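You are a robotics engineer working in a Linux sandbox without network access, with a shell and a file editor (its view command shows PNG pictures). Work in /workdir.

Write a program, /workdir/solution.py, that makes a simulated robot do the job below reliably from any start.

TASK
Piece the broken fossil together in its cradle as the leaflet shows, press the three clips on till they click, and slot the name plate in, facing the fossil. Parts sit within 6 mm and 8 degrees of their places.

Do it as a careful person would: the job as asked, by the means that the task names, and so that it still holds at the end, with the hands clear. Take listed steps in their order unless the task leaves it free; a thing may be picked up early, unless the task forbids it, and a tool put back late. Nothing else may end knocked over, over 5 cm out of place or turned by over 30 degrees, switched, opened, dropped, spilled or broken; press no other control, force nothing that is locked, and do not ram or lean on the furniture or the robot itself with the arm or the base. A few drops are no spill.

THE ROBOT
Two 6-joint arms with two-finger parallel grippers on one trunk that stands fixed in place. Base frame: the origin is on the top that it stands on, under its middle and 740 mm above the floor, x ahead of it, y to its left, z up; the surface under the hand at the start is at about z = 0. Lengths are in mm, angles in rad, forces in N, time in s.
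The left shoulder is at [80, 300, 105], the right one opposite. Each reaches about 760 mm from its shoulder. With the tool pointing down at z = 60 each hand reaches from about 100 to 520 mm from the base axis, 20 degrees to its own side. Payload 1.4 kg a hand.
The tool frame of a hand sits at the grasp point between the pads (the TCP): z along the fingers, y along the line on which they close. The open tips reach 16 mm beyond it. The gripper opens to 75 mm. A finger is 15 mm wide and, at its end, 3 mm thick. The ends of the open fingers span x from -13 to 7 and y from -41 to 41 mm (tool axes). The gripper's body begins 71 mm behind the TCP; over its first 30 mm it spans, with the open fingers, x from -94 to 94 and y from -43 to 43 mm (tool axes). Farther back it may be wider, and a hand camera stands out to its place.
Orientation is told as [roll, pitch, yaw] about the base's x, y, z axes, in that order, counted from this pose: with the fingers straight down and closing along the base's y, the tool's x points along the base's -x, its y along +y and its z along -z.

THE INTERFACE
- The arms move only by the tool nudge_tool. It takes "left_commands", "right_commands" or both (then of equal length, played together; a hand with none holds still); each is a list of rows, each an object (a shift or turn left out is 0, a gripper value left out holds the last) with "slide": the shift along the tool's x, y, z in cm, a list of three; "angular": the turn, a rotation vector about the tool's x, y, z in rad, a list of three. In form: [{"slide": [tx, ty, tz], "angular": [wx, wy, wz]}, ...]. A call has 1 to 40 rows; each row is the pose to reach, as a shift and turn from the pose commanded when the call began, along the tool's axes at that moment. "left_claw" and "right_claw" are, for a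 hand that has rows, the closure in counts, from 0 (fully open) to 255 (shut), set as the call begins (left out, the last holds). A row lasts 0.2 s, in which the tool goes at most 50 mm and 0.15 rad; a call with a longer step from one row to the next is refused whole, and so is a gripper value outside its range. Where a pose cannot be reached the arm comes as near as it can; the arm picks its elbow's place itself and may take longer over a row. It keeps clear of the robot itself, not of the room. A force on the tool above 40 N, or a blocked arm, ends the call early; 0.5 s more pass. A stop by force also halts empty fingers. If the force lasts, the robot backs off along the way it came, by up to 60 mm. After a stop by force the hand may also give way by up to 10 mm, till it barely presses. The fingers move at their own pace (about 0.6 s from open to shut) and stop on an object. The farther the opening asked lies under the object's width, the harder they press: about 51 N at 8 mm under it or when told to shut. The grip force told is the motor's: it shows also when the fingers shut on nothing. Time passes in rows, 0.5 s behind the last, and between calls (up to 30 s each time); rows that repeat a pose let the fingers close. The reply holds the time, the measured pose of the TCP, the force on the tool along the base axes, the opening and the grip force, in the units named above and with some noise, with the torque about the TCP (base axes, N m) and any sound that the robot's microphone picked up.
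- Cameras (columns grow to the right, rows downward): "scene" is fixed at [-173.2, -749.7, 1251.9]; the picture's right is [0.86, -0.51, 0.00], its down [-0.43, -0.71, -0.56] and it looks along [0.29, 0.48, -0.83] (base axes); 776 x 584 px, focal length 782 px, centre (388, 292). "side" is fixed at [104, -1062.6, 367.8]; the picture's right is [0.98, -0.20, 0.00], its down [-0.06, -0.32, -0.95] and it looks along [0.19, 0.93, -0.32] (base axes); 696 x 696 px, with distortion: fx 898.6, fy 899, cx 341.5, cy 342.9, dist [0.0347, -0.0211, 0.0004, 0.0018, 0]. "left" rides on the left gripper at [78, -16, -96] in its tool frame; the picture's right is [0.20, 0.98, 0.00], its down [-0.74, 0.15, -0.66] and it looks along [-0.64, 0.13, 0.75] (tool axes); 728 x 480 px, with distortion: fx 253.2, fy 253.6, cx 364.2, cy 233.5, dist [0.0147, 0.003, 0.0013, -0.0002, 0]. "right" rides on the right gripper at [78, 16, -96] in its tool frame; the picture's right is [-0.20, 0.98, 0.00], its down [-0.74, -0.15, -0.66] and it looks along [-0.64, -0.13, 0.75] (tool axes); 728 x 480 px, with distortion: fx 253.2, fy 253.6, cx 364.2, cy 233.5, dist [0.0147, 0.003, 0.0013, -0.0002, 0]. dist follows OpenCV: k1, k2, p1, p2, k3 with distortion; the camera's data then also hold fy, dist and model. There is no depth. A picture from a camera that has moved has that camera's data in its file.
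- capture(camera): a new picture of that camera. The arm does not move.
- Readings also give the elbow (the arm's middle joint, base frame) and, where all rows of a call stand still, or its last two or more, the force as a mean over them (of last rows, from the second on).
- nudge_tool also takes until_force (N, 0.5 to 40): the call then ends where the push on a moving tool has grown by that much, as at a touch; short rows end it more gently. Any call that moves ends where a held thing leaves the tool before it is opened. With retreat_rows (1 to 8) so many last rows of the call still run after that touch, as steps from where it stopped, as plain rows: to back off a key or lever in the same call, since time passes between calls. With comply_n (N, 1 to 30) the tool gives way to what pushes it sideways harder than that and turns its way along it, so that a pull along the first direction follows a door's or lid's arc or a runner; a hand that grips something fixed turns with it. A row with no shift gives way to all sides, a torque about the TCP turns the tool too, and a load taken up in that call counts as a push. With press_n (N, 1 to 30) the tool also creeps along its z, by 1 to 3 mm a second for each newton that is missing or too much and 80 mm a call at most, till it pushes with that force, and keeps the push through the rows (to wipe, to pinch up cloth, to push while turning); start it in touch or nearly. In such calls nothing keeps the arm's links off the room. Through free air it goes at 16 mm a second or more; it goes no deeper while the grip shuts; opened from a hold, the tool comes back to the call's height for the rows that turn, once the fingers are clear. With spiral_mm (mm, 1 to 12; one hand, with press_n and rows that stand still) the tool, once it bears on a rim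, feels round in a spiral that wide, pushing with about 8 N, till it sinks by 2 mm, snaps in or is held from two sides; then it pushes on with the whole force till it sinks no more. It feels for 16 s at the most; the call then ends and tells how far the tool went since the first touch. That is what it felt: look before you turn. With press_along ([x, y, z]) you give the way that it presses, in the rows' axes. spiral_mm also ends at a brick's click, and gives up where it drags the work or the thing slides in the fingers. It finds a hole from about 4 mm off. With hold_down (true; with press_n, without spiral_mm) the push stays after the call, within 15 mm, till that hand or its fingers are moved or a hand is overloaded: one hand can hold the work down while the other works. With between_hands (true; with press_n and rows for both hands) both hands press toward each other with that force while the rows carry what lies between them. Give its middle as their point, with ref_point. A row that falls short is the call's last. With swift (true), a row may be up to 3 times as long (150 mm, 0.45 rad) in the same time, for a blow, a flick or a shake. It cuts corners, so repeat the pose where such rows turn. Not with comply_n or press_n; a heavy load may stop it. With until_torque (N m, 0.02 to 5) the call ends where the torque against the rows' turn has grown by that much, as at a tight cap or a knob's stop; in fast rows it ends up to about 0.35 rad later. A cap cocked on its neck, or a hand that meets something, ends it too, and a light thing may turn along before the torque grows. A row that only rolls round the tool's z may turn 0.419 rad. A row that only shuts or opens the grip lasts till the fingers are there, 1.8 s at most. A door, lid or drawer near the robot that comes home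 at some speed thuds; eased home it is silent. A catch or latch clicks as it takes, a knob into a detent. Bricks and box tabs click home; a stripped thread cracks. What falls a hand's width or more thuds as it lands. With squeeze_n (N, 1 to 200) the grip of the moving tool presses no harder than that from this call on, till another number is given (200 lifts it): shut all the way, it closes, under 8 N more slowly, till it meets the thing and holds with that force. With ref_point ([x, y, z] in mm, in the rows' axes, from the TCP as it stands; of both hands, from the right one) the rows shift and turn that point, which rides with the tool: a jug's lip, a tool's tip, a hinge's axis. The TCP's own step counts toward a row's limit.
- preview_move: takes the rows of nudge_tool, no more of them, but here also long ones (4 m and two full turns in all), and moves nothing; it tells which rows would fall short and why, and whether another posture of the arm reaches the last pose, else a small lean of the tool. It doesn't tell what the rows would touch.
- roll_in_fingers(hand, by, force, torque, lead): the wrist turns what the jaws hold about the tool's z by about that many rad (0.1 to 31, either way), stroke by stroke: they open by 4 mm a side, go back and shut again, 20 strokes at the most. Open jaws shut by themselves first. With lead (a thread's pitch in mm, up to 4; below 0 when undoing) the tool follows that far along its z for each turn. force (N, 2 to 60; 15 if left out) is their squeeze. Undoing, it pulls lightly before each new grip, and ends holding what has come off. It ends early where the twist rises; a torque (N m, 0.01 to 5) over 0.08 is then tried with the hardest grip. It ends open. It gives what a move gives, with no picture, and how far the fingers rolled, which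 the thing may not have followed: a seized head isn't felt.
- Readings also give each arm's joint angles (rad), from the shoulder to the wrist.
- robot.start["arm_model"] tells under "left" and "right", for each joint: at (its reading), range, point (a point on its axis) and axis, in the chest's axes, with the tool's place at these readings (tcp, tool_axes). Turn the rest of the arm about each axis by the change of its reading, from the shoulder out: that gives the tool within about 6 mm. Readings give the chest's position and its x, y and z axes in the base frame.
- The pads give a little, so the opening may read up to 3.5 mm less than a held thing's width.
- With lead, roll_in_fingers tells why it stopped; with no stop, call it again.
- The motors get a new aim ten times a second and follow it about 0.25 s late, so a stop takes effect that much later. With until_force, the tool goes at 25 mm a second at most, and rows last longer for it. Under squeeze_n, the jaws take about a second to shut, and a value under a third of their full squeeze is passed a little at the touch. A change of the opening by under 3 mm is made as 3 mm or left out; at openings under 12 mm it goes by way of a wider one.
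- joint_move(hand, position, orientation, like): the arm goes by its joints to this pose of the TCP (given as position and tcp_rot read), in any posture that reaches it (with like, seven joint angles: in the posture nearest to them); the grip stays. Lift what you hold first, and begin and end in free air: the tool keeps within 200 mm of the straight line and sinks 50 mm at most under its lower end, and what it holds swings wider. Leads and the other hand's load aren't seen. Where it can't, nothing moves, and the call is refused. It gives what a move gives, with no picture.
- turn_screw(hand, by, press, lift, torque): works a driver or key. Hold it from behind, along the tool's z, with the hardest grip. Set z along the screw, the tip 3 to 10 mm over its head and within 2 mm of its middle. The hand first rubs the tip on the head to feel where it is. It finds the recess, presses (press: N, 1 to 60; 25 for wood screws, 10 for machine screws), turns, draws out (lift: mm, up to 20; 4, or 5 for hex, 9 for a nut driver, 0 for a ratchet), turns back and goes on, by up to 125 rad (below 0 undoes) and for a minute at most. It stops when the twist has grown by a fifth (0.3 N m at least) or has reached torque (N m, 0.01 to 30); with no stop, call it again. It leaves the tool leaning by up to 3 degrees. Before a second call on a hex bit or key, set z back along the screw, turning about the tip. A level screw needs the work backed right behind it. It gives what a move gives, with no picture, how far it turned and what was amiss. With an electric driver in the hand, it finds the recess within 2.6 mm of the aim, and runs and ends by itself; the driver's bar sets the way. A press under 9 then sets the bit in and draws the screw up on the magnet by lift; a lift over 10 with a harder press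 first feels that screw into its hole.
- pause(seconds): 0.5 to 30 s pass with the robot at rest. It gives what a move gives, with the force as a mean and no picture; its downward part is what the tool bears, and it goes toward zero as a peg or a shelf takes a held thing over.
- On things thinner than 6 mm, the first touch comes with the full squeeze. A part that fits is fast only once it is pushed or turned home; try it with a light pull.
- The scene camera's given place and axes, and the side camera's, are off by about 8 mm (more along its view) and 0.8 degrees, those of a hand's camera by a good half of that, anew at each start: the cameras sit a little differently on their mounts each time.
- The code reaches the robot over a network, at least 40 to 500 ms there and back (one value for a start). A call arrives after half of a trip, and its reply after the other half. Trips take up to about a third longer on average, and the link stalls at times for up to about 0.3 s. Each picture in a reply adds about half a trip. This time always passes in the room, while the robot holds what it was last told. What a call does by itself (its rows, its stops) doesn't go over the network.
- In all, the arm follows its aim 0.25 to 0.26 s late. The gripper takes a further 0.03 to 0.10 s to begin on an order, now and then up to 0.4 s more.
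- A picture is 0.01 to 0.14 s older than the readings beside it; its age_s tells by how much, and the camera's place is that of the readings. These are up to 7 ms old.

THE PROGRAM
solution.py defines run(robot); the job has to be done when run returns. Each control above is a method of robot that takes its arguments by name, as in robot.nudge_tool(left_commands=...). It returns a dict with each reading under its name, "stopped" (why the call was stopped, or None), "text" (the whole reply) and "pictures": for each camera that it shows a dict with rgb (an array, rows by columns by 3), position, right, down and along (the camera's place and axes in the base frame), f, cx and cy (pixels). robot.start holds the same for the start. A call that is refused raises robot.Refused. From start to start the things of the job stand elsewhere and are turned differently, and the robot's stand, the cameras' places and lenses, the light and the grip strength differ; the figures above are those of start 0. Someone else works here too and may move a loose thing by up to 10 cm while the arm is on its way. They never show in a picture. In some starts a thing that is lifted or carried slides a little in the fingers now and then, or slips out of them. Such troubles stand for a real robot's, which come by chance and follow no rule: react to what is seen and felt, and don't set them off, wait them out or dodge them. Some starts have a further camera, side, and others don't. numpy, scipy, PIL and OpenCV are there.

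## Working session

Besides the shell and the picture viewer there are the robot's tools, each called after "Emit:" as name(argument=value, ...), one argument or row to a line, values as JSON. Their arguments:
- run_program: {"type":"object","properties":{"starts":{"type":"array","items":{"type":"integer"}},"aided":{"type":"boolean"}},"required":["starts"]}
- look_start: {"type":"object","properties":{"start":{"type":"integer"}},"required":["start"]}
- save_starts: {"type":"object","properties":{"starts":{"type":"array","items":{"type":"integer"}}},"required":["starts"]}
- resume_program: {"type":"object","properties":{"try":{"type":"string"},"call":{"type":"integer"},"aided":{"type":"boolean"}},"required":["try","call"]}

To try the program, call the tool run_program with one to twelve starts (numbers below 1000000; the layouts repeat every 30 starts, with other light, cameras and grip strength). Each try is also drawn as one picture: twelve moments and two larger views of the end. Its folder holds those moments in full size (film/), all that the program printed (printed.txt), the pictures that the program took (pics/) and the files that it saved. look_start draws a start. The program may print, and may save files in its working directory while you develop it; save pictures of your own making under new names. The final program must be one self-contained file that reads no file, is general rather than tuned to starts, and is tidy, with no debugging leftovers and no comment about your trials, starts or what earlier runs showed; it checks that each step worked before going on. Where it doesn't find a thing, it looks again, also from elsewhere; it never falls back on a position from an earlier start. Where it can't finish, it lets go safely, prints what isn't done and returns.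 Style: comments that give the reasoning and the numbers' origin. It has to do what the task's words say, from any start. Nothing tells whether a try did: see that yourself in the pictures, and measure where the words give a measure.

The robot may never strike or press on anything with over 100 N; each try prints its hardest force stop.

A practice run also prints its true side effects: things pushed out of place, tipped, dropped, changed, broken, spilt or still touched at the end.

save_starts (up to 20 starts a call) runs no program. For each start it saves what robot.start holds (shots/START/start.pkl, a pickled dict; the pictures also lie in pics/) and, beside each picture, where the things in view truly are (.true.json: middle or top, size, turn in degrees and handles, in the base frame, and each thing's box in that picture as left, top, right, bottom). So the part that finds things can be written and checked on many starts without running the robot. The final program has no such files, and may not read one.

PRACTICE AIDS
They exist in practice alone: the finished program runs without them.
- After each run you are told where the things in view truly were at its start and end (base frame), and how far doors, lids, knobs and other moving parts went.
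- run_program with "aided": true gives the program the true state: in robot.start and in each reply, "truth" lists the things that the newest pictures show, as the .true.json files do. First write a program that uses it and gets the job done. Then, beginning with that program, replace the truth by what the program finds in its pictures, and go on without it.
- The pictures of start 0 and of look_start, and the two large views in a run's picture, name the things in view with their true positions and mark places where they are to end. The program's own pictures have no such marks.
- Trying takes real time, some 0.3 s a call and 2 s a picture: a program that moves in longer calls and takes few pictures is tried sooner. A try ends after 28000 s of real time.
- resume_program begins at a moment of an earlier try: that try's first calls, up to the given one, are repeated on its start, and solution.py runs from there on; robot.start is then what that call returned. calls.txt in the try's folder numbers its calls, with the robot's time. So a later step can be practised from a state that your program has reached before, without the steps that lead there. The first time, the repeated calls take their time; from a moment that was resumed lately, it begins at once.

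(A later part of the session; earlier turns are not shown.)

View /workdir/v/a.png

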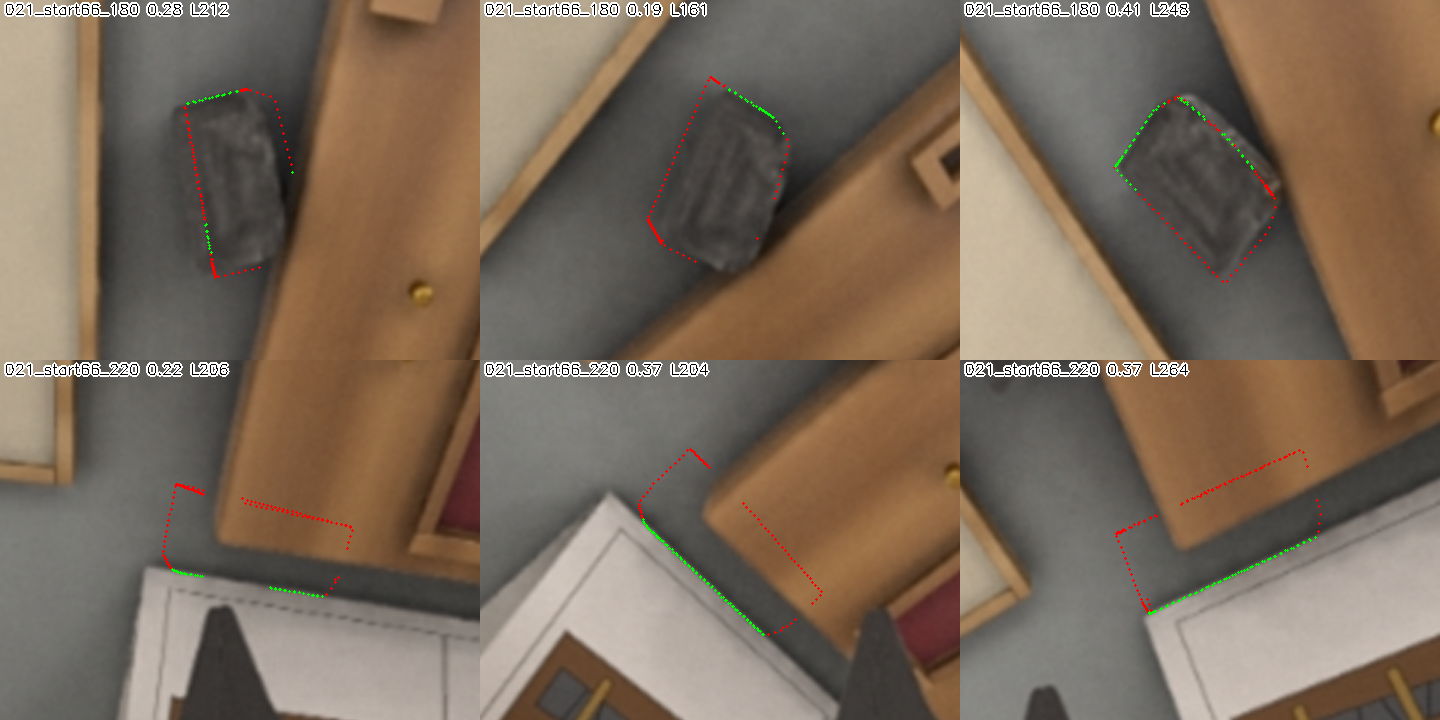

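```bash
cd /workdir && wc -l src/*.py && cat src/e_scene.py
```

```text
   164 src/a_geometry.py
   209 src/b_shapes.py
   174 src/c_vision.py
   161 src/d_state.py
   565 src/e_scene.py
   345 src/f_planning.py
   112 src/g_motion.py
   502 src/h_job.py
  2232 total


def ramp(v, low, high):
    return np.clip((v - low) / (high - low), 0, 1)


PATTERN_STEP, PATTERN_YAWS = 1.3, np.radians(np.arange(0, 360, 10))


def top_patterns():
    """The pieces' tops as seen from above at each yaw: masks, and patterns of length 1 and mean 0."""
    x, y = np.meshgrid(*[np.arange(-62, 63) / 3 * PATTERN_STEP] * 2)
    masks, patterns = [], []
    for k, yaw in itertools.product(range(9), PATTERN_YAWS):
        u, v = x * math.cos(yaw) + y * math.sin(yaw), y * math.cos(yaw) - x * math.sin(yaw)
        w = half_width(u + PIECE_X[k])
        f = abs(v / w)
        bowed = u + PIECE_X[k] - 0.5 * w * f * f
        arc = np.array(SEPTA)[np.searchsorted(np.add(SEPTA[1:], SEPTA[:-1]) / 2, bowed)]
        white = (abs(bowed - arc) < 0.06 * w) | (f > BORDER) | (f > CENTRE_LINES[1]) & (f < CENTRE_LINES[0])
        on = (f < 1) & (u - v * CUTS[k] > -PIECE_LENGTH[k] / 2) & (u - v * CUTS[k + 1] < PIECE_LENGTH[k] / 2)
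        pattern = cv2.GaussianBlur(np.where(f > BEVEL, 0.45, np.where(white, 1, 0.62)), (0, 0), 2.2)[2::3, 2::3]
        on = on[2::3, 2::3]
        masks.append(on.ravel())
        patterns.append(unit((on * (pattern - pattern[on].mean())).ravel()))
    return np.array(masks, np.float32).T, np.array(patterns, np.float32).T


PATTERN_MASKS, PATTERNS = top_patterns()
# A fit's quality: a thing in view gives 0.5 to 0.9, a bare background under 0.25. Between the fingers
# or under them, their shadows take some of it away.
SEEN, SHADED, ABSENT = 0.45, 0.34, 0.28
TABLE_X, TABLE_Y = (70, 560), (-680, 680)  # where the hands can reach things
ASLANT = [turn(0.4 * rz(a)[:, 0]) for a in np.arange(6) * np.pi / 3]  # a piece that leans on a board's edge
Sighting = collections.namedtuple("Sighting", "score part middle T S fit view")


def facing(downs):
    """For each direction, a turn that makes it point down."""
    levels = unit(np.cross(downs, np.ones(3)))
    return [np.array([level, np.cross(level, down), np.negative(down)]) for level, down in zip(levels, downs)]


def rests(shape):
    """The turns in which a part can lie on level ground: a clip on its legs, back or side, a piece on any face."""
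    return facing([-UP, UP, (1, 0, 0)] if shape is CLIP else [-UP, (0, 1, 0), (0, -1, 0)] if shape is PLATE
                  else [-UP, UP, *shape.normals[[0, 1, 2, 12]]])


# Wedged against a rim or the cradle it can lie anyhow: 60 turns, spread evenly by the golden angle.
WEDGED = facing([rz(2.4 * k) @ ry(math.asin((k - 29.5) / 30))[:, 0] for k in range(60)])


def laid(shape, R):
    """The pose with the turn R in which a shape lies on the ground, its middle over the origin."""
    return pose(R, -np.r_[(R @ shape.centre)[:2], (shape.corners @ R[2]).min()])


def rim_contrast(view, C, picture, shape, T, shifts):
    """How much a picture changes across a shape's rim, for each shift of its pose T. The picture holds three
    colours, and the weights of a pixel outside the rim and inside it."""
    middle = shifts.mean(0)
    outline = Outline(view, shape, inv(C) @ shift(*middle) @ T, [])
    rim = np.flatnonzero(outline.outward)
    rim = rim[::1 + len(rim) // 40]
    if len(rim) < 10:
        return np.zeros(len(shifts))
    uv = view.pixels(outline.points[rim] + ((shifts - middle) @ C[:3, :3])[:, None])
    outer, inner = (cv2.remap(picture, (uv + s * outline.normal[rim] * outline.outward[rim, None]).astype(np.float32),
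                              None, cv2.INTER_LINEAR) for s in (3.5, -3.5))
    step = np.tanh(1.5 * np.linalg.norm((outer - inner)[..., :3], axis=2))
    return (step * outer[..., 3] * inner[..., 4]) @ outline.weight[rim] / outline.weight[rim].sum()


class Scene:
    """The things of the job, and how pictures find and follow them."""

    def __init__(self, start):
        kalman = self.kalman = Filter()
        self.arms = [Arm(name, start, kalman) for name in SIDES]
        self.fingers = Thing(kalman, "fingers", "fingers", None)
        self.cradle = Thing(kalman, "cradle", "cradle", CRADLE)
        self.boards = [Thing(kalman, "board", "board", BOARD) for _ in range(2)]
        self.stand = Thing(kalman, "stand", "stand", STAND)
        self.pieces = [Thing(kalman, f"piece {9 - k} from the wide end", "piece", PIECES[k]) for k in range(9)]
        self.clips = [Thing(kalman, f"clip {k + 1}", "clip", CLIP) for k in range(3)]
        self.plate = Thing(kalman, "name plate", "plate", PLATE)
        self.parts = self.pieces + self.clips + [self.plate]
        self.tints = {arm: [] for arm in self.arms}
        self.update(start)

    def found(self):
        return [t for t in [self.cradle, *self.boards, self.stand, *self.parts]
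                if t.T is not None and not (isinstance(t.parent, Thing) and t.parent.T is None)]

    def loose(self, kind):
        """The parts of a kind that are neither home nor in a hand, found or not."""
        return [t for t in self.parts if t.kind == kind and not t.done and not isinstance(t.parent, Arm)]

    def held(self, arm):
        return next((t for t in self.parts if t.parent is arm), None)

    def forget(self, ground):
        """A board or the cradle is lost, with what sits loosely in it."""
        for rider in [self.stand, *self.parts]:
            if rider.parent is ground and not rider.done:
                rider.lose()
        ground.lose()

    def forget_all(self):
        """A wrong match can spoil what is known of the arms, and with it all else. What is home or held stays so."""
        for part in self.loose("piece") + self.loose("clip") + self.loose("plate"):
            part.lose()
        for ground in [self.cradle, *self.boards]:
            self.forget(ground)
        for arm in self.arms:
            arm.forget()
            if self.held(arm):
                self.held(arm).loosen(spread(0.02, 2))

    def update(self, reply):
        self.readings = {arm: arm.reading(reply) for arm in self.arms}
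        self.recall(self.readings)

    def recall(self, readings):
        for arm in self.arms:
            arm.take(*readings[arm])

    def replay(self, views):
        """Goes through views with the arms as they stood in each."""
        for view in views:
            self.recall(view.readings)
            yield view
        self.recall(self.readings)

    def floor(self, points):
        """The height of the table, a board, the cradle or a rim under each of the points."""
        flat = np.atleast_2d(points) * [1, 1, 0]
        height = np.zeros(len(flat))
        for thing, top in [(self.cradle, DECK)] + [(board, BOARD_FLOOR) for board in self.boards]:
            if thing.T is not None:
                beyond = (abs(apply(inv(thing.T), flat)) - thing.shape.high)[:, :2].max(1)
                height[beyond < 0] = top + 3
                height[beyond < -5] = top
        return height

    def resting(self, part, T, yaw, sideways):
        """Sets a pose down on what lies under it. Gives the pose and its covariance: on level ground only
        yaw and sideways shift are in doubt, on a rim or the cradle also tilt and height."""
        corners = apply(T, part.shape.corners)
        lowest = corners[:, 2].min()
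        feet = np.vstack([corners[corners[:, 2] < lowest + 12] + (x, y, 0) for x in (-3, 3) for y in (-3, 3)])
        heights, middle = self.floor(feet), feet.mean(0)
        level = np.ptp(heights) == 0 and heights[0] < DECK and abs(T[2, :3]).max() > 0.999
        height = (heights.min() + np.median(heights)) / 2
        if part.kind != "piece":  # it is long enough to bridge a step, and slopes with it
            spans = (feet - middle)[:, :2]
            dx, dy = np.linalg.solve(spans.T @ spans + 100 * len(feet) * np.eye(2), spans.T @ heights)
            T, height = pose(turn((dy, -dx, 0)), middle) @ shift(*-middle) @ T, heights.mean()
        S = spread((0.004, 0.004, yaw), (sideways, sideways, 0.25)) if level else spread(max(yaw, 0.1), max(sideways, 4))
        turned = adjoint(pose(T[:3, :3].T))
        return shift(0, 0, height - lowest) @ T, turned @ S @ turned.T

    # Following things whose poses are roughly known

    def in_camera(self, view, thing):
        """A thing's expected pose in the camera's frame, its covariance, and its change with the state."""
        (C, by_camera), (T, by_thing) = view.arm.camera(), thing.placed()
        T = inv(C) @ T
        J = by_thing - adjoint(inv(T)) @ by_camera
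        # A thing may look a pixel too large or too small, and so too near or too far. A held one looks
        # the same in each picture, so its errors do not average out.
        ray = inv(T)[:3, 3] - thing.shape.centre
        pixels = 3 if thing.parent is view.arm and thing is not self.fingers else 1
        ray = np.r_[0, 0, 0, ray] * pixels * np.linalg.norm(ray) / (view.focal[0] * thing.shape.radius)
        return T, J @ self.kalman.P @ J.T + spread(0.001, 0.12) + np.outer(ray, ray), J

    def hands(self, view):
        C = inv(view.arm.camera()[0])
        return [(hand_shape(round(arm.opening), arm.side), C @ arm.where()) for arm in self.arms]

    def around(self, view, but):
        """Everything but one thing, placed in the camera's frame."""
        C = inv(view.arm.camera()[0])
        placed = [(t.shape, C @ t.where()) for t in self.found() if t is not but]
        return placed if but is self.fingers else placed + self.hands(view)

    def fit(self, view, thing, moved=0):
        T, S, _ = self.in_camera(view, thing)
        return Fit(view, thing.shape, T, S + moved, self.around(view, thing))

    def accept(self, view, thing, fit):
        """The Kalman update. The fit has already weighed the picture against the expectation."""
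        for _ in range(3):
            T, S, J = self.in_camera(view, thing)
            gain = np.linalg.solve(S, J @ self.kalman.P).T
            x = change(T, fit.T)
            self.kalman.correct(gain @ x)
            if np.linalg.norm(x[:3]) < 0.02 and np.linalg.norm(x[3:]) < 8:
                break
        P = self.kalman.P - gain @ (S - np.linalg.inv(np.linalg.inv(S) + fit.H)) @ gain.T
        self.kalman.P = (P + P.T) / 2

    def in_sight(self, view, thing, fit):
        """Does enough of a thing's outline show to judge by? That is about its own width in the picture."""
        span = thing.shape.radius * view.focal[0] / np.linalg.norm(apply(fit.T, thing.shape.centre))
        return fit.length >= min(max(80, 2 * span), 400)

    def shows(self, view, thing):
        """True if a view shows a thing where it is expected, False if it should but does not, else None."""
        fit = self.fit(view, thing)
        return bool(fit.quality >= SEEN) if self.in_sight(view, thing, fit) and not ABSENT < fit.quality < SEEN else None

    def follow(self, view, thing, moved=None, enough=SEEN):
        """The same, but the thing is also measured. `moved` is the covariance of a push or slip, which is
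        believed only if the picture then fits clearly better."""
        fit = self.fit(view, thing)
        if not self.in_sight(view, thing, fit):
            return None
        if moved is not None:
            other = self.fit(view, thing, moved)
            if other.quality > max(enough, fit.quality + 0.07) and other.length > 0.7 * fit.length:
                thing.loosen(moved)
                fit = other
        if fit.quality < enough:
            return False if fit.quality < ABSENT else None
        self.accept(view, thing, fit)
        return True

    def see_fingers(self, view):
        """The fingers' outline tells how the camera sits on its mount."""
        self.fingers.shape = finger_shape(view.arm.opening)
        self.fingers.put(np.eye(4), spread(0.003, 0.2), view.arm)
        self.follow(view, self.fingers)
        self.fingers.put(None)

    def calibrate(self, pairs):
        """Follows things through views, given as pairs (view, thing). The fullest and nearest sights come
        first and each helps the next: a fit to a mere corner goes wrong unless the arm is well known by then."""
        ranks = {}
        for view, thing in pairs:
            for _ in self.replay([view]):
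                T = inv(view.arm.camera()[0]) @ thing.where()
                distance = np.linalg.norm(apply(T, thing.shape.centre))
                if distance < 260 + thing.shape.radius:
                    ranks[view, thing] = distance / 1000 - view.inside(view.pixels(apply(T, thing.shape.skin))).mean()
        for view, thing in sorted(ranks, key=ranks.get):
            for _ in self.replay([view]):
                self.follow(view, thing)

    # Finding things

    def bare(self, view, known):
        """The pixels that show neither the hands nor the known things."""
        C = inv(view.arm.camera()[0])
        return ~(view.paint(self.hands(view), 8) | view.paint([(t.shape, C @ t.where()) for t in known], 3))

    def hues(self, view):
        """Pictures of log(red / green) and log(green / blue), less the table's own, which takes out the cast."""
        return -np.diff(np.log(view.image + 4)) - np.median(self.tints[view.arm], 0).astype(np.float32)

    def note_tint(self, view):
        """Nothing large in view is less yellow than the table."""
        hues = -np.diff(np.log(view.image[:200:4, ::4] + 4))[self.bare(view, [])[:200:4, ::4]]
        self.tints[view.arm].append(np.median(hues[hues.sum(1) <= np.percentile(hues.sum(1), 35)], 0))

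    def from_above(self, view, picture, z, xs, ys):
        return view.flatten(picture.astype(np.float32), inv(view.arm.camera()[0]) @ shift(0, 0, z), xs, ys)

    def find_large(self, views, thing, z, features, template, yaws):
        """Slides a top view of the cradle or a board over the pictures, and fits the best matches. Gives the
        view in which it was found, if any."""
        step, matches, tries = 6, [], []
        xs, ys = np.arange(-130, 760, step), np.arange(-800, 800, step)
        x, y = np.meshgrid(*[np.arange(-32, 33) * step] * 2)
        templates = [template(x * math.cos(a) + y * math.sin(a), y * math.cos(a) - x * math.sin(a)).astype(np.float32)
                     for a in yaws]
        others = [t for t in self.found() if t.parent is None and t not in self.parts]
        for view in self.replay(views):
            eye = view.arm.camera()[0][:3, 3]
            near = ys[abs(ys - eye[1]) < 480]
            seen = self.from_above(view, features(self.hues(view)) * self.bare(view, others)[..., None], z, xs, near)
            seen[(xs < TABLE_X[0]) | (xs > TABLE_X[1]) | (np.hypot(xs - eye[0], near[:, None] - eye[1]) > 380)] = 0
            if (seen[..., 0] > 0.5).sum() > 50:
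                scores = np.array([cv2.matchTemplate(seen, t, cv2.TM_CCORR) for t in templates])
                k, row, column = np.unravel_index(scores.argmax(), scores.shape)
                matches.append((scores.max(), view, pose(rz(yaws[k]), (xs[column + 32], near[row + 32], 0))))
< truncated lines 298-357 >
...es:
            _, board, place = max(tries, key=lambda t: t[0].quality * t[0].length ** 0.3)
            self.stand.put(place, spread(0.002, 0.2), board)
            self.plate.put(place, S, board)
            self.calibrate((view, self.plate) for view in views)

    def colour_map(self, view, kind, known):
        """From 1 where a pixel has the colour of that kind of part to -1 where it has not; 0 where it is hidden."""
        hues = self.hues(view)
        if kind == "clip":  # yellower than wood; glare may be anything
            match = np.maximum(ramp(hues[..., 1] - hues[..., 0], 0.14, 0.28), 0.5 * ramp(view.image[..., 1], 215, 235))
            match = cv2.morphologyEx(match, cv2.MORPH_CLOSE, np.ones((5, 5)))
        else:  # darker than the ground about it, once the white lines are rubbed out
            light = view.image.max(2)
            small = cv2.resize(light, None, fx=0.125, fy=0.125, interpolation=cv2.INTER_AREA)
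            ground = cv2.blur(cv2.morphologyEx(small, cv2.MORPH_CLOSE, np.ones((15, 15))), (5, 5))
            dark = cv2.erode(light, np.ones((5, 5))) / (1 + cv2.resize(ground, light.shape[::-1]))
            match = ramp(dark, 0.68, 0.52) * ramp(hues[..., 0], 0.35, 0.2)
        return (2 * match - 1) * self.bare(view, known)

    def blobs(self, view, colours):
        """The places where a colour map is densest, at half the height of a part on what lies there."""
        eye, z = view.arm.camera()[0][:3, 3], 20.0
        xs = np.arange(*TABLE_X, 2.0)
        ys = np.arange(max(TABLE_Y[0], eye[1] - 330), min(TABLE_Y[1], eye[1] + 330), 2.0)
        density = cv2.GaussianBlur(np.maximum(self.from_above(view, colours, z, xs, ys), 0), (0, 0), 5.5)
        rows, columns = np.nonzero((density == cv2.dilate(density, np.ones((19, 19)))) & (density > 0.3))
        rays = [r for r in np.c_[xs[columns], ys[rows], np.full(len(rows), z)] - eye if np.linalg.norm(r) < -1.8 * r[2]]
        return [eye + r * (self.floor(eye + r)[0] + 11 - eye[2]) / r[2] for r in rays]

    def unexplained(self, views, kind):
        """The places where most views show the colour of a kind of part, though nothing is known there."""
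        known = [t for t in self.found() if t not in [self.cradle, *self.boards]]
        spots = [spot for view in self.replay(views) for spot in self.blobs(view, self.colour_map(view, kind, known))]
        places = []
        for spot in sorted(spots, key=lambda p: -sum(np.linalg.norm(p - other) < 20 for other in spots)):
            if all(np.linalg.norm(spot - place) > 50 for place in places):
                places.append(spot)
        return places[:4]

    def try_pose(self, view, part, T, S):
        """Fits a part at a guessed pose, and leaves what is known of it as it was."""
        C, J = view.arm.camera()
        T = inv(C) @ T
        J = adjoint(inv(T)) @ J
        return Fit(view, part.shape, T, S + J @ self.kalman.P @ J.T, self.around(view, part))

    def read_top(self, view, place, tilt):
        """Which piece's top shows near a place? Gives (likeness, piece, pose) for each."""
        C, plane = view.arm.camera()[0], pose(tilt, place) @ shift(0, 0, 9)
        steps = np.arange(-32, 33) * PATTERN_STEP
        grey = cv2.GaussianBlur(view.image.mean(2), (0, 0), 0.6 * view.focal[0] / np.linalg.norm(place - C[:3, 3]))
        top = np.sqrt(view.flatten(grey, inv(C) @ plane, steps, steps))
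        patches = np.lib.stride_tricks.sliding_window_view(top - top.mean(), (41, 41)).reshape(625, -1)
        variance = (patches * patches) @ PATTERN_MASKS - (patches @ PATTERN_MASKS) ** 2 / PATTERN_MASKS.sum(0)
        likeness = ((patches @ PATTERNS) / np.sqrt(np.maximum(variance, 1))).reshape(25, 25, 9, -1)
        guesses = []
        for k, piece in enumerate(self.pieces):
            row, column, yaw = np.unravel_index(likeness[:, :, k].argmax(), likeness[:, :, k].shape)
            T = plane @ pose(rz(PATTERN_YAWS[yaw]), (steps[column + 20], steps[row + 20], -20))
            guesses.append((likeness[:, :, k].max(), piece, T))
        return guesses

    def match_silhouette(self, view, colours, place, part, rest):
        """The pose in a way of resting whose silhouette covers a colour map best: (score, part, pose)."""
        eye, step, best = view.arm.camera()[0][:3, 3], 1.5, []
        seen = self.from_above(view, colours, place[2], *(place[k] + np.arange(-72, 73) * step for k in (0, 1)))
        for yaw in np.radians(np.arange(0, 360, 8)):
            T = shift(*(place - 11 * UP)) @ laid(part.shape, rz(yaw) @ rest)
            silhouette = np.zeros((85, 85), np.uint8)
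            for hull in part.shape.hulls:
                rays = apply(T, hull) - eye
                flat = (eye + rays * (place[2] - eye[2]) / rays[:, 2:] - place)[:, :2] / step + 42
                cv2.fillConvexPoly(silhouette, cv2.convexHull((flat * 8).astype(np.int32)), 1, shift=3)
            template = (1.4 * silhouette - 0.4 * cv2.dilate(silhouette, np.ones((7, 7), np.uint8))).astype(np.float32)
            _, score, _, (column, row) = cv2.minMaxLoc(cv2.matchTemplate(seen, template, cv2.TM_CCORR))
            best.append((score / abs(template).sum(), part, shift((column - 30) * step, (row - 30) * step, 0) @ T))
        return max(best, key=lambda g: g[0])

    def sightings(self, view, kind, known, thorough=False, near=None):
        """The loose parts of a kind that a view may show besides the known things."""
        colours, seen, loose = self.colour_map(view, kind, known), [], self.loose(kind)
        for place in self.blobs(view, colours):
            if near is not None and np.linalg.norm(place - near) > loose[0].shape.radius:
                continue
            if kind == "clip":
                guesses = [self.match_silhouette(view, colours, place, loose[0], rest) for rest in rests(CLIP)]
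            else:
                guesses = [g for tilt in [np.eye(3)] + ASLANT * thorough for g in self.read_top(view, place, tilt)
                           if g[1] in loose]
                guesses = sorted(guesses, key=lambda g: -g[0])[:8 if thorough else 4]
                guesses = [g for g in guesses if g[0] > guesses[0][0] - 0.17]
            fitting = {}
            for likeness, part, T in guesses:
                if likeness > 0.28:
                    T, S = self.resting(part, T, 0.08, 2.5)
                    fit = self.try_pose(view, part, T, S)
                    if fit.quality > SEEN and fit.length > 110:
                        middle = apply(view.arm.camera()[0] @ fit.T, part.shape.centre)
                        sighting = Sighting(likeness + 2 * fit.quality - 1.2, part, middle, T, S, fit, view)
                        fitting[likeness * fit.quality * math.sqrt(fit.length)] = sighting
            # A clip's bar fits in any way of resting; the right one explains more of its outline.
            seen += [fitting[key] for key in sorted(fitting, reverse=True)[:1 if kind == "clip" else None]]
        return seen

    def search(self, views, kind, thorough=False):
        """Looks for the parts of a kind that are not found. All sightings of a spot vote on which part is there."""
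        loose, spots = self.loose(kind), []
        missing = [t for t in loose if t.T is None]
        if not missing:
            return
        known = [t for t in self.found() if t not in [self.cradle, *self.boards]]
        for view in self.replay(views):
            for new in self.sightings(view, kind, known, thorough):
                spot = next((s for s in spots if np.linalg.norm(s[0].middle - new.middle) < 20), None)
                spots.append([new]) if spot is None else spot.append(new)
        votes = np.zeros((len(spots), len(loose)))
        for (i, spot), (j, part) in itertools.product(enumerate(spots), enumerate(loose)):
            votes[i, j] = np.linalg.norm([max(s.score, 0) for s in spot if s.part.shape is part.shape])
        # A spot that looks clearly more like a piece known elsewhere is left alone.
        votes *= (votes > 0.25) & (votes > 0.7 * votes.max(1, initial=0)[:, None]) & [t in missing for t in loose]
        for i, j in sorted(zip(*linear_sum_assignment(-votes)), key=lambda pair: -votes[pair]):
            part = loose[j]
            if votes[i, j] > 0:
                best = max((s for s in spots[i] if s.part.shape is part.shape), key=lambda s: s.score)
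                if all(clearance(part.shape, best.T, t.shape, t.where(), 1) > -4 for t in loose if t.T is not None):
                    part.put(best.T, best.S)
                    for view in self.replay([best.view]):
                        self.accept(view, part, best.fit)
                    self.calibrate((view, part) for view in views if view is not best.view)

    def news(self, view, kind):
        """A view without what known things explain: else the edges of cradle and boards add up to any outline.
        It also marks the pixels that have the hue of a kind of part, which is brass or grey."""
        grounds, fresh, hues = [t for t in [self.cradle, *self.boards] if t.T is not None], copy.copy(view), self.hues(view)
        usable = self.bare(view, [t for t in self.found() if t not in grounds]).astype(np.uint8)
        usable[round(view.size[1]):] = 0
        for outline in (Outline(view, ground.shape, self.in_camera(view, ground)[0], []) for ground in grounds):
            if outline.length:
                along = 3 * outline.normal[:, ::-1] * [-1, 1]
                dashes = np.stack([outline.uv - along, outline.uv + along], 1)[outline.edges(2.5, 1)[1][:, 0] > 0.3]
                cv2.polylines(usable, dashes.round().astype(np.int32), False, 0, 5)
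        fresh.usable = usable > 0
        fresh.own = hues[..., 1] - hues[..., 0] > 0.14 if kind == "clip" else hues.sum(2) < 0.4
        return fresh

    def scan(self, views, fresh, part, spots, turns, yaws):
        """Slides a part's silhouette over spots on the ground, in each turn and at each yaw. Gives the poses along
        whose rim the colour changes most in all views together, the best first, and each spot's best score."""
        sights, guesses, best = [], [], np.zeros(len(spots))
        for view, new in zip(self.replay(views), fresh):
            picture = np.dstack([np.log(cv2.GaussianBlur(view.image, (0, 0), 1.2) + 10), new.usable,
                                 new.usable * (0.5 + 0.5 * new.own)])
            sights.append((view, view.arm.camera()[0], picture.astype(np.float32)))
        corner = spots.min(0) - 60
        ground = self.floor(corner + np.mgrid[:262, :262, :1].reshape(3, -1).T).reshape(262, 262)
        for R in turns:
            found = []
            for yaw in np.arange(yaws) * 2 * np.pi / yaws:
                T = laid(part.shape, rz(yaw) @ R)
                skin = apply(T, part.shape.skin[::3])
                rows, columns = ((spots - corner)[:, None, :2] + skin[:, :2]).astype(int).T
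                at = np.c_[spots[:, :2], (ground[rows, columns] - skin[:, 2:]).max(0)]  # so high that it just touches
                scores = sum(rim_contrast(*sight, part.shape, T, at) for sight in sights)
                found.append((scores.max(), shift(*at[scores.argmax()]) @ T))
                best = np.maximum(best, scores)
            guesses += sorted(found, key=lambda g: -g[0])[:yaws // 4]
        return [T for _, T in sorted(guesses, key=lambda g: -g[0])[:48]], best

    def judge(self, views, fresh, part, T, S):
        """Fits a guessed pose to one view after the other. Gives how well the result fits their news, and the pose."""
        for view in self.replay(views):
            T, S = view.arm.camera()[0] @ self.try_pose(view, part, T, S).T, S / 2 + spread(0.03, 1)
        fits = [self.try_pose(view, part, T, spread(0.04, 2)) for view in self.replay(fresh)]
        lengths = np.array([min(fit.length, 120) for fit in fits])
        inside = np.concatenate([v.own[v.paint([(part.shape, fit.T)], 0) & v.usable] for v, fit in zip(fresh, fits)])
        plausible = inside.sum() > (0.5 if part.kind == "clip" else 0.7) * len(inside)  # glare takes some of the hue
        return plausible * lengths @ [fit.quality for fit in fits] / max(lengths.sum(), 240), T

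    def search_fallen(self, views, part, place):
        """Looks within 70 mm of a place for a part that may lie anyhow. Its faces look much alike, so a pose
        counts only if it fits in views from several sides."""
        spots = place + np.mgrid[-70:71:2.5, -70:71:2.5, :1].reshape(3, -1).T
        fresh = [self.news(view, part.kind) for view in self.replay(views)]
        guesses, promise = self.scan(views, fresh, part, spots, rests(part.shape), 30)
        tries = [self.judge(views, fresh, part, *self.resting(part, T, 0.1, 2.5)) for T in guesses]
        if max(score for score, _ in tries) < 0.75:
            guesses, _ = self.scan(views, fresh, part, spots[np.argsort(-promise)[:400]], WEDGED, 20)
            tries += [self.judge(views, fresh, part, T, spread(0.15, 3)) for T in guesses]
        score, T = max(tries, key=lambda t: t[0])
        if score > (0.6 if part is self.plate else SEEN):  # the plate's edges are crisp, and the leaflet is full of boxes
            # The plate's outline is the same upside down. It is taken to have fallen by the shorter turn.
            if part is self.plate and part.last_seen is not None:
                flipped = T @ pose(ry(np.pi), 2 * PLATE.centre)
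                T = min(T, flipped, key=lambda way: np.linalg.norm(change(part.last_seen, way)[:3]))
            part.put(T, spread(0.04, 2))
            self.calibrate((view, part) for view in views)

    def confirm(self, view, part):
        """Does a close view show this very part where it is expected? No other guess may fit better."""
        fit = self.fit(view, part, spread(0.02, 1))
        # From above the plate shows nearly edge on, and a toppled piece is dark against its own shadow.
        if fit.quality < (SHADED if part.kind == "plate" or part.kind == "piece" and part.where()[2, 2] < 0.8 else SEEN):
            return False
        if part.kind != "plate":
            others = [t for t in self.found() if t not in [part, self.cradle, *self.boards]]
            T, part.T = part.T, None
            rivals = self.sightings(view, part.kind, others, near=apply(view.arm.camera()[0] @ fit.T, part.shape.centre))
            part.T = T
            corners = apply(fit.T, part.shape.corners)[:, None]
            for rival in rivals:
                apart = np.linalg.norm(corners - apply(rival.fit.T, rival.part.shape.corners), axis=2).min(1).max()
                explains_more = rival.fit.quality * rival.fit.length > fit.quality * fit.length
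                if rival.fit.quality > fit.quality + 0.05:
                    if rival.part.shape is not part.shape or apart > 5 and explains_more:
                        return False
        part.loosen(spread(0.02, 1))
        self.accept(view, part, fit)
        return True
```

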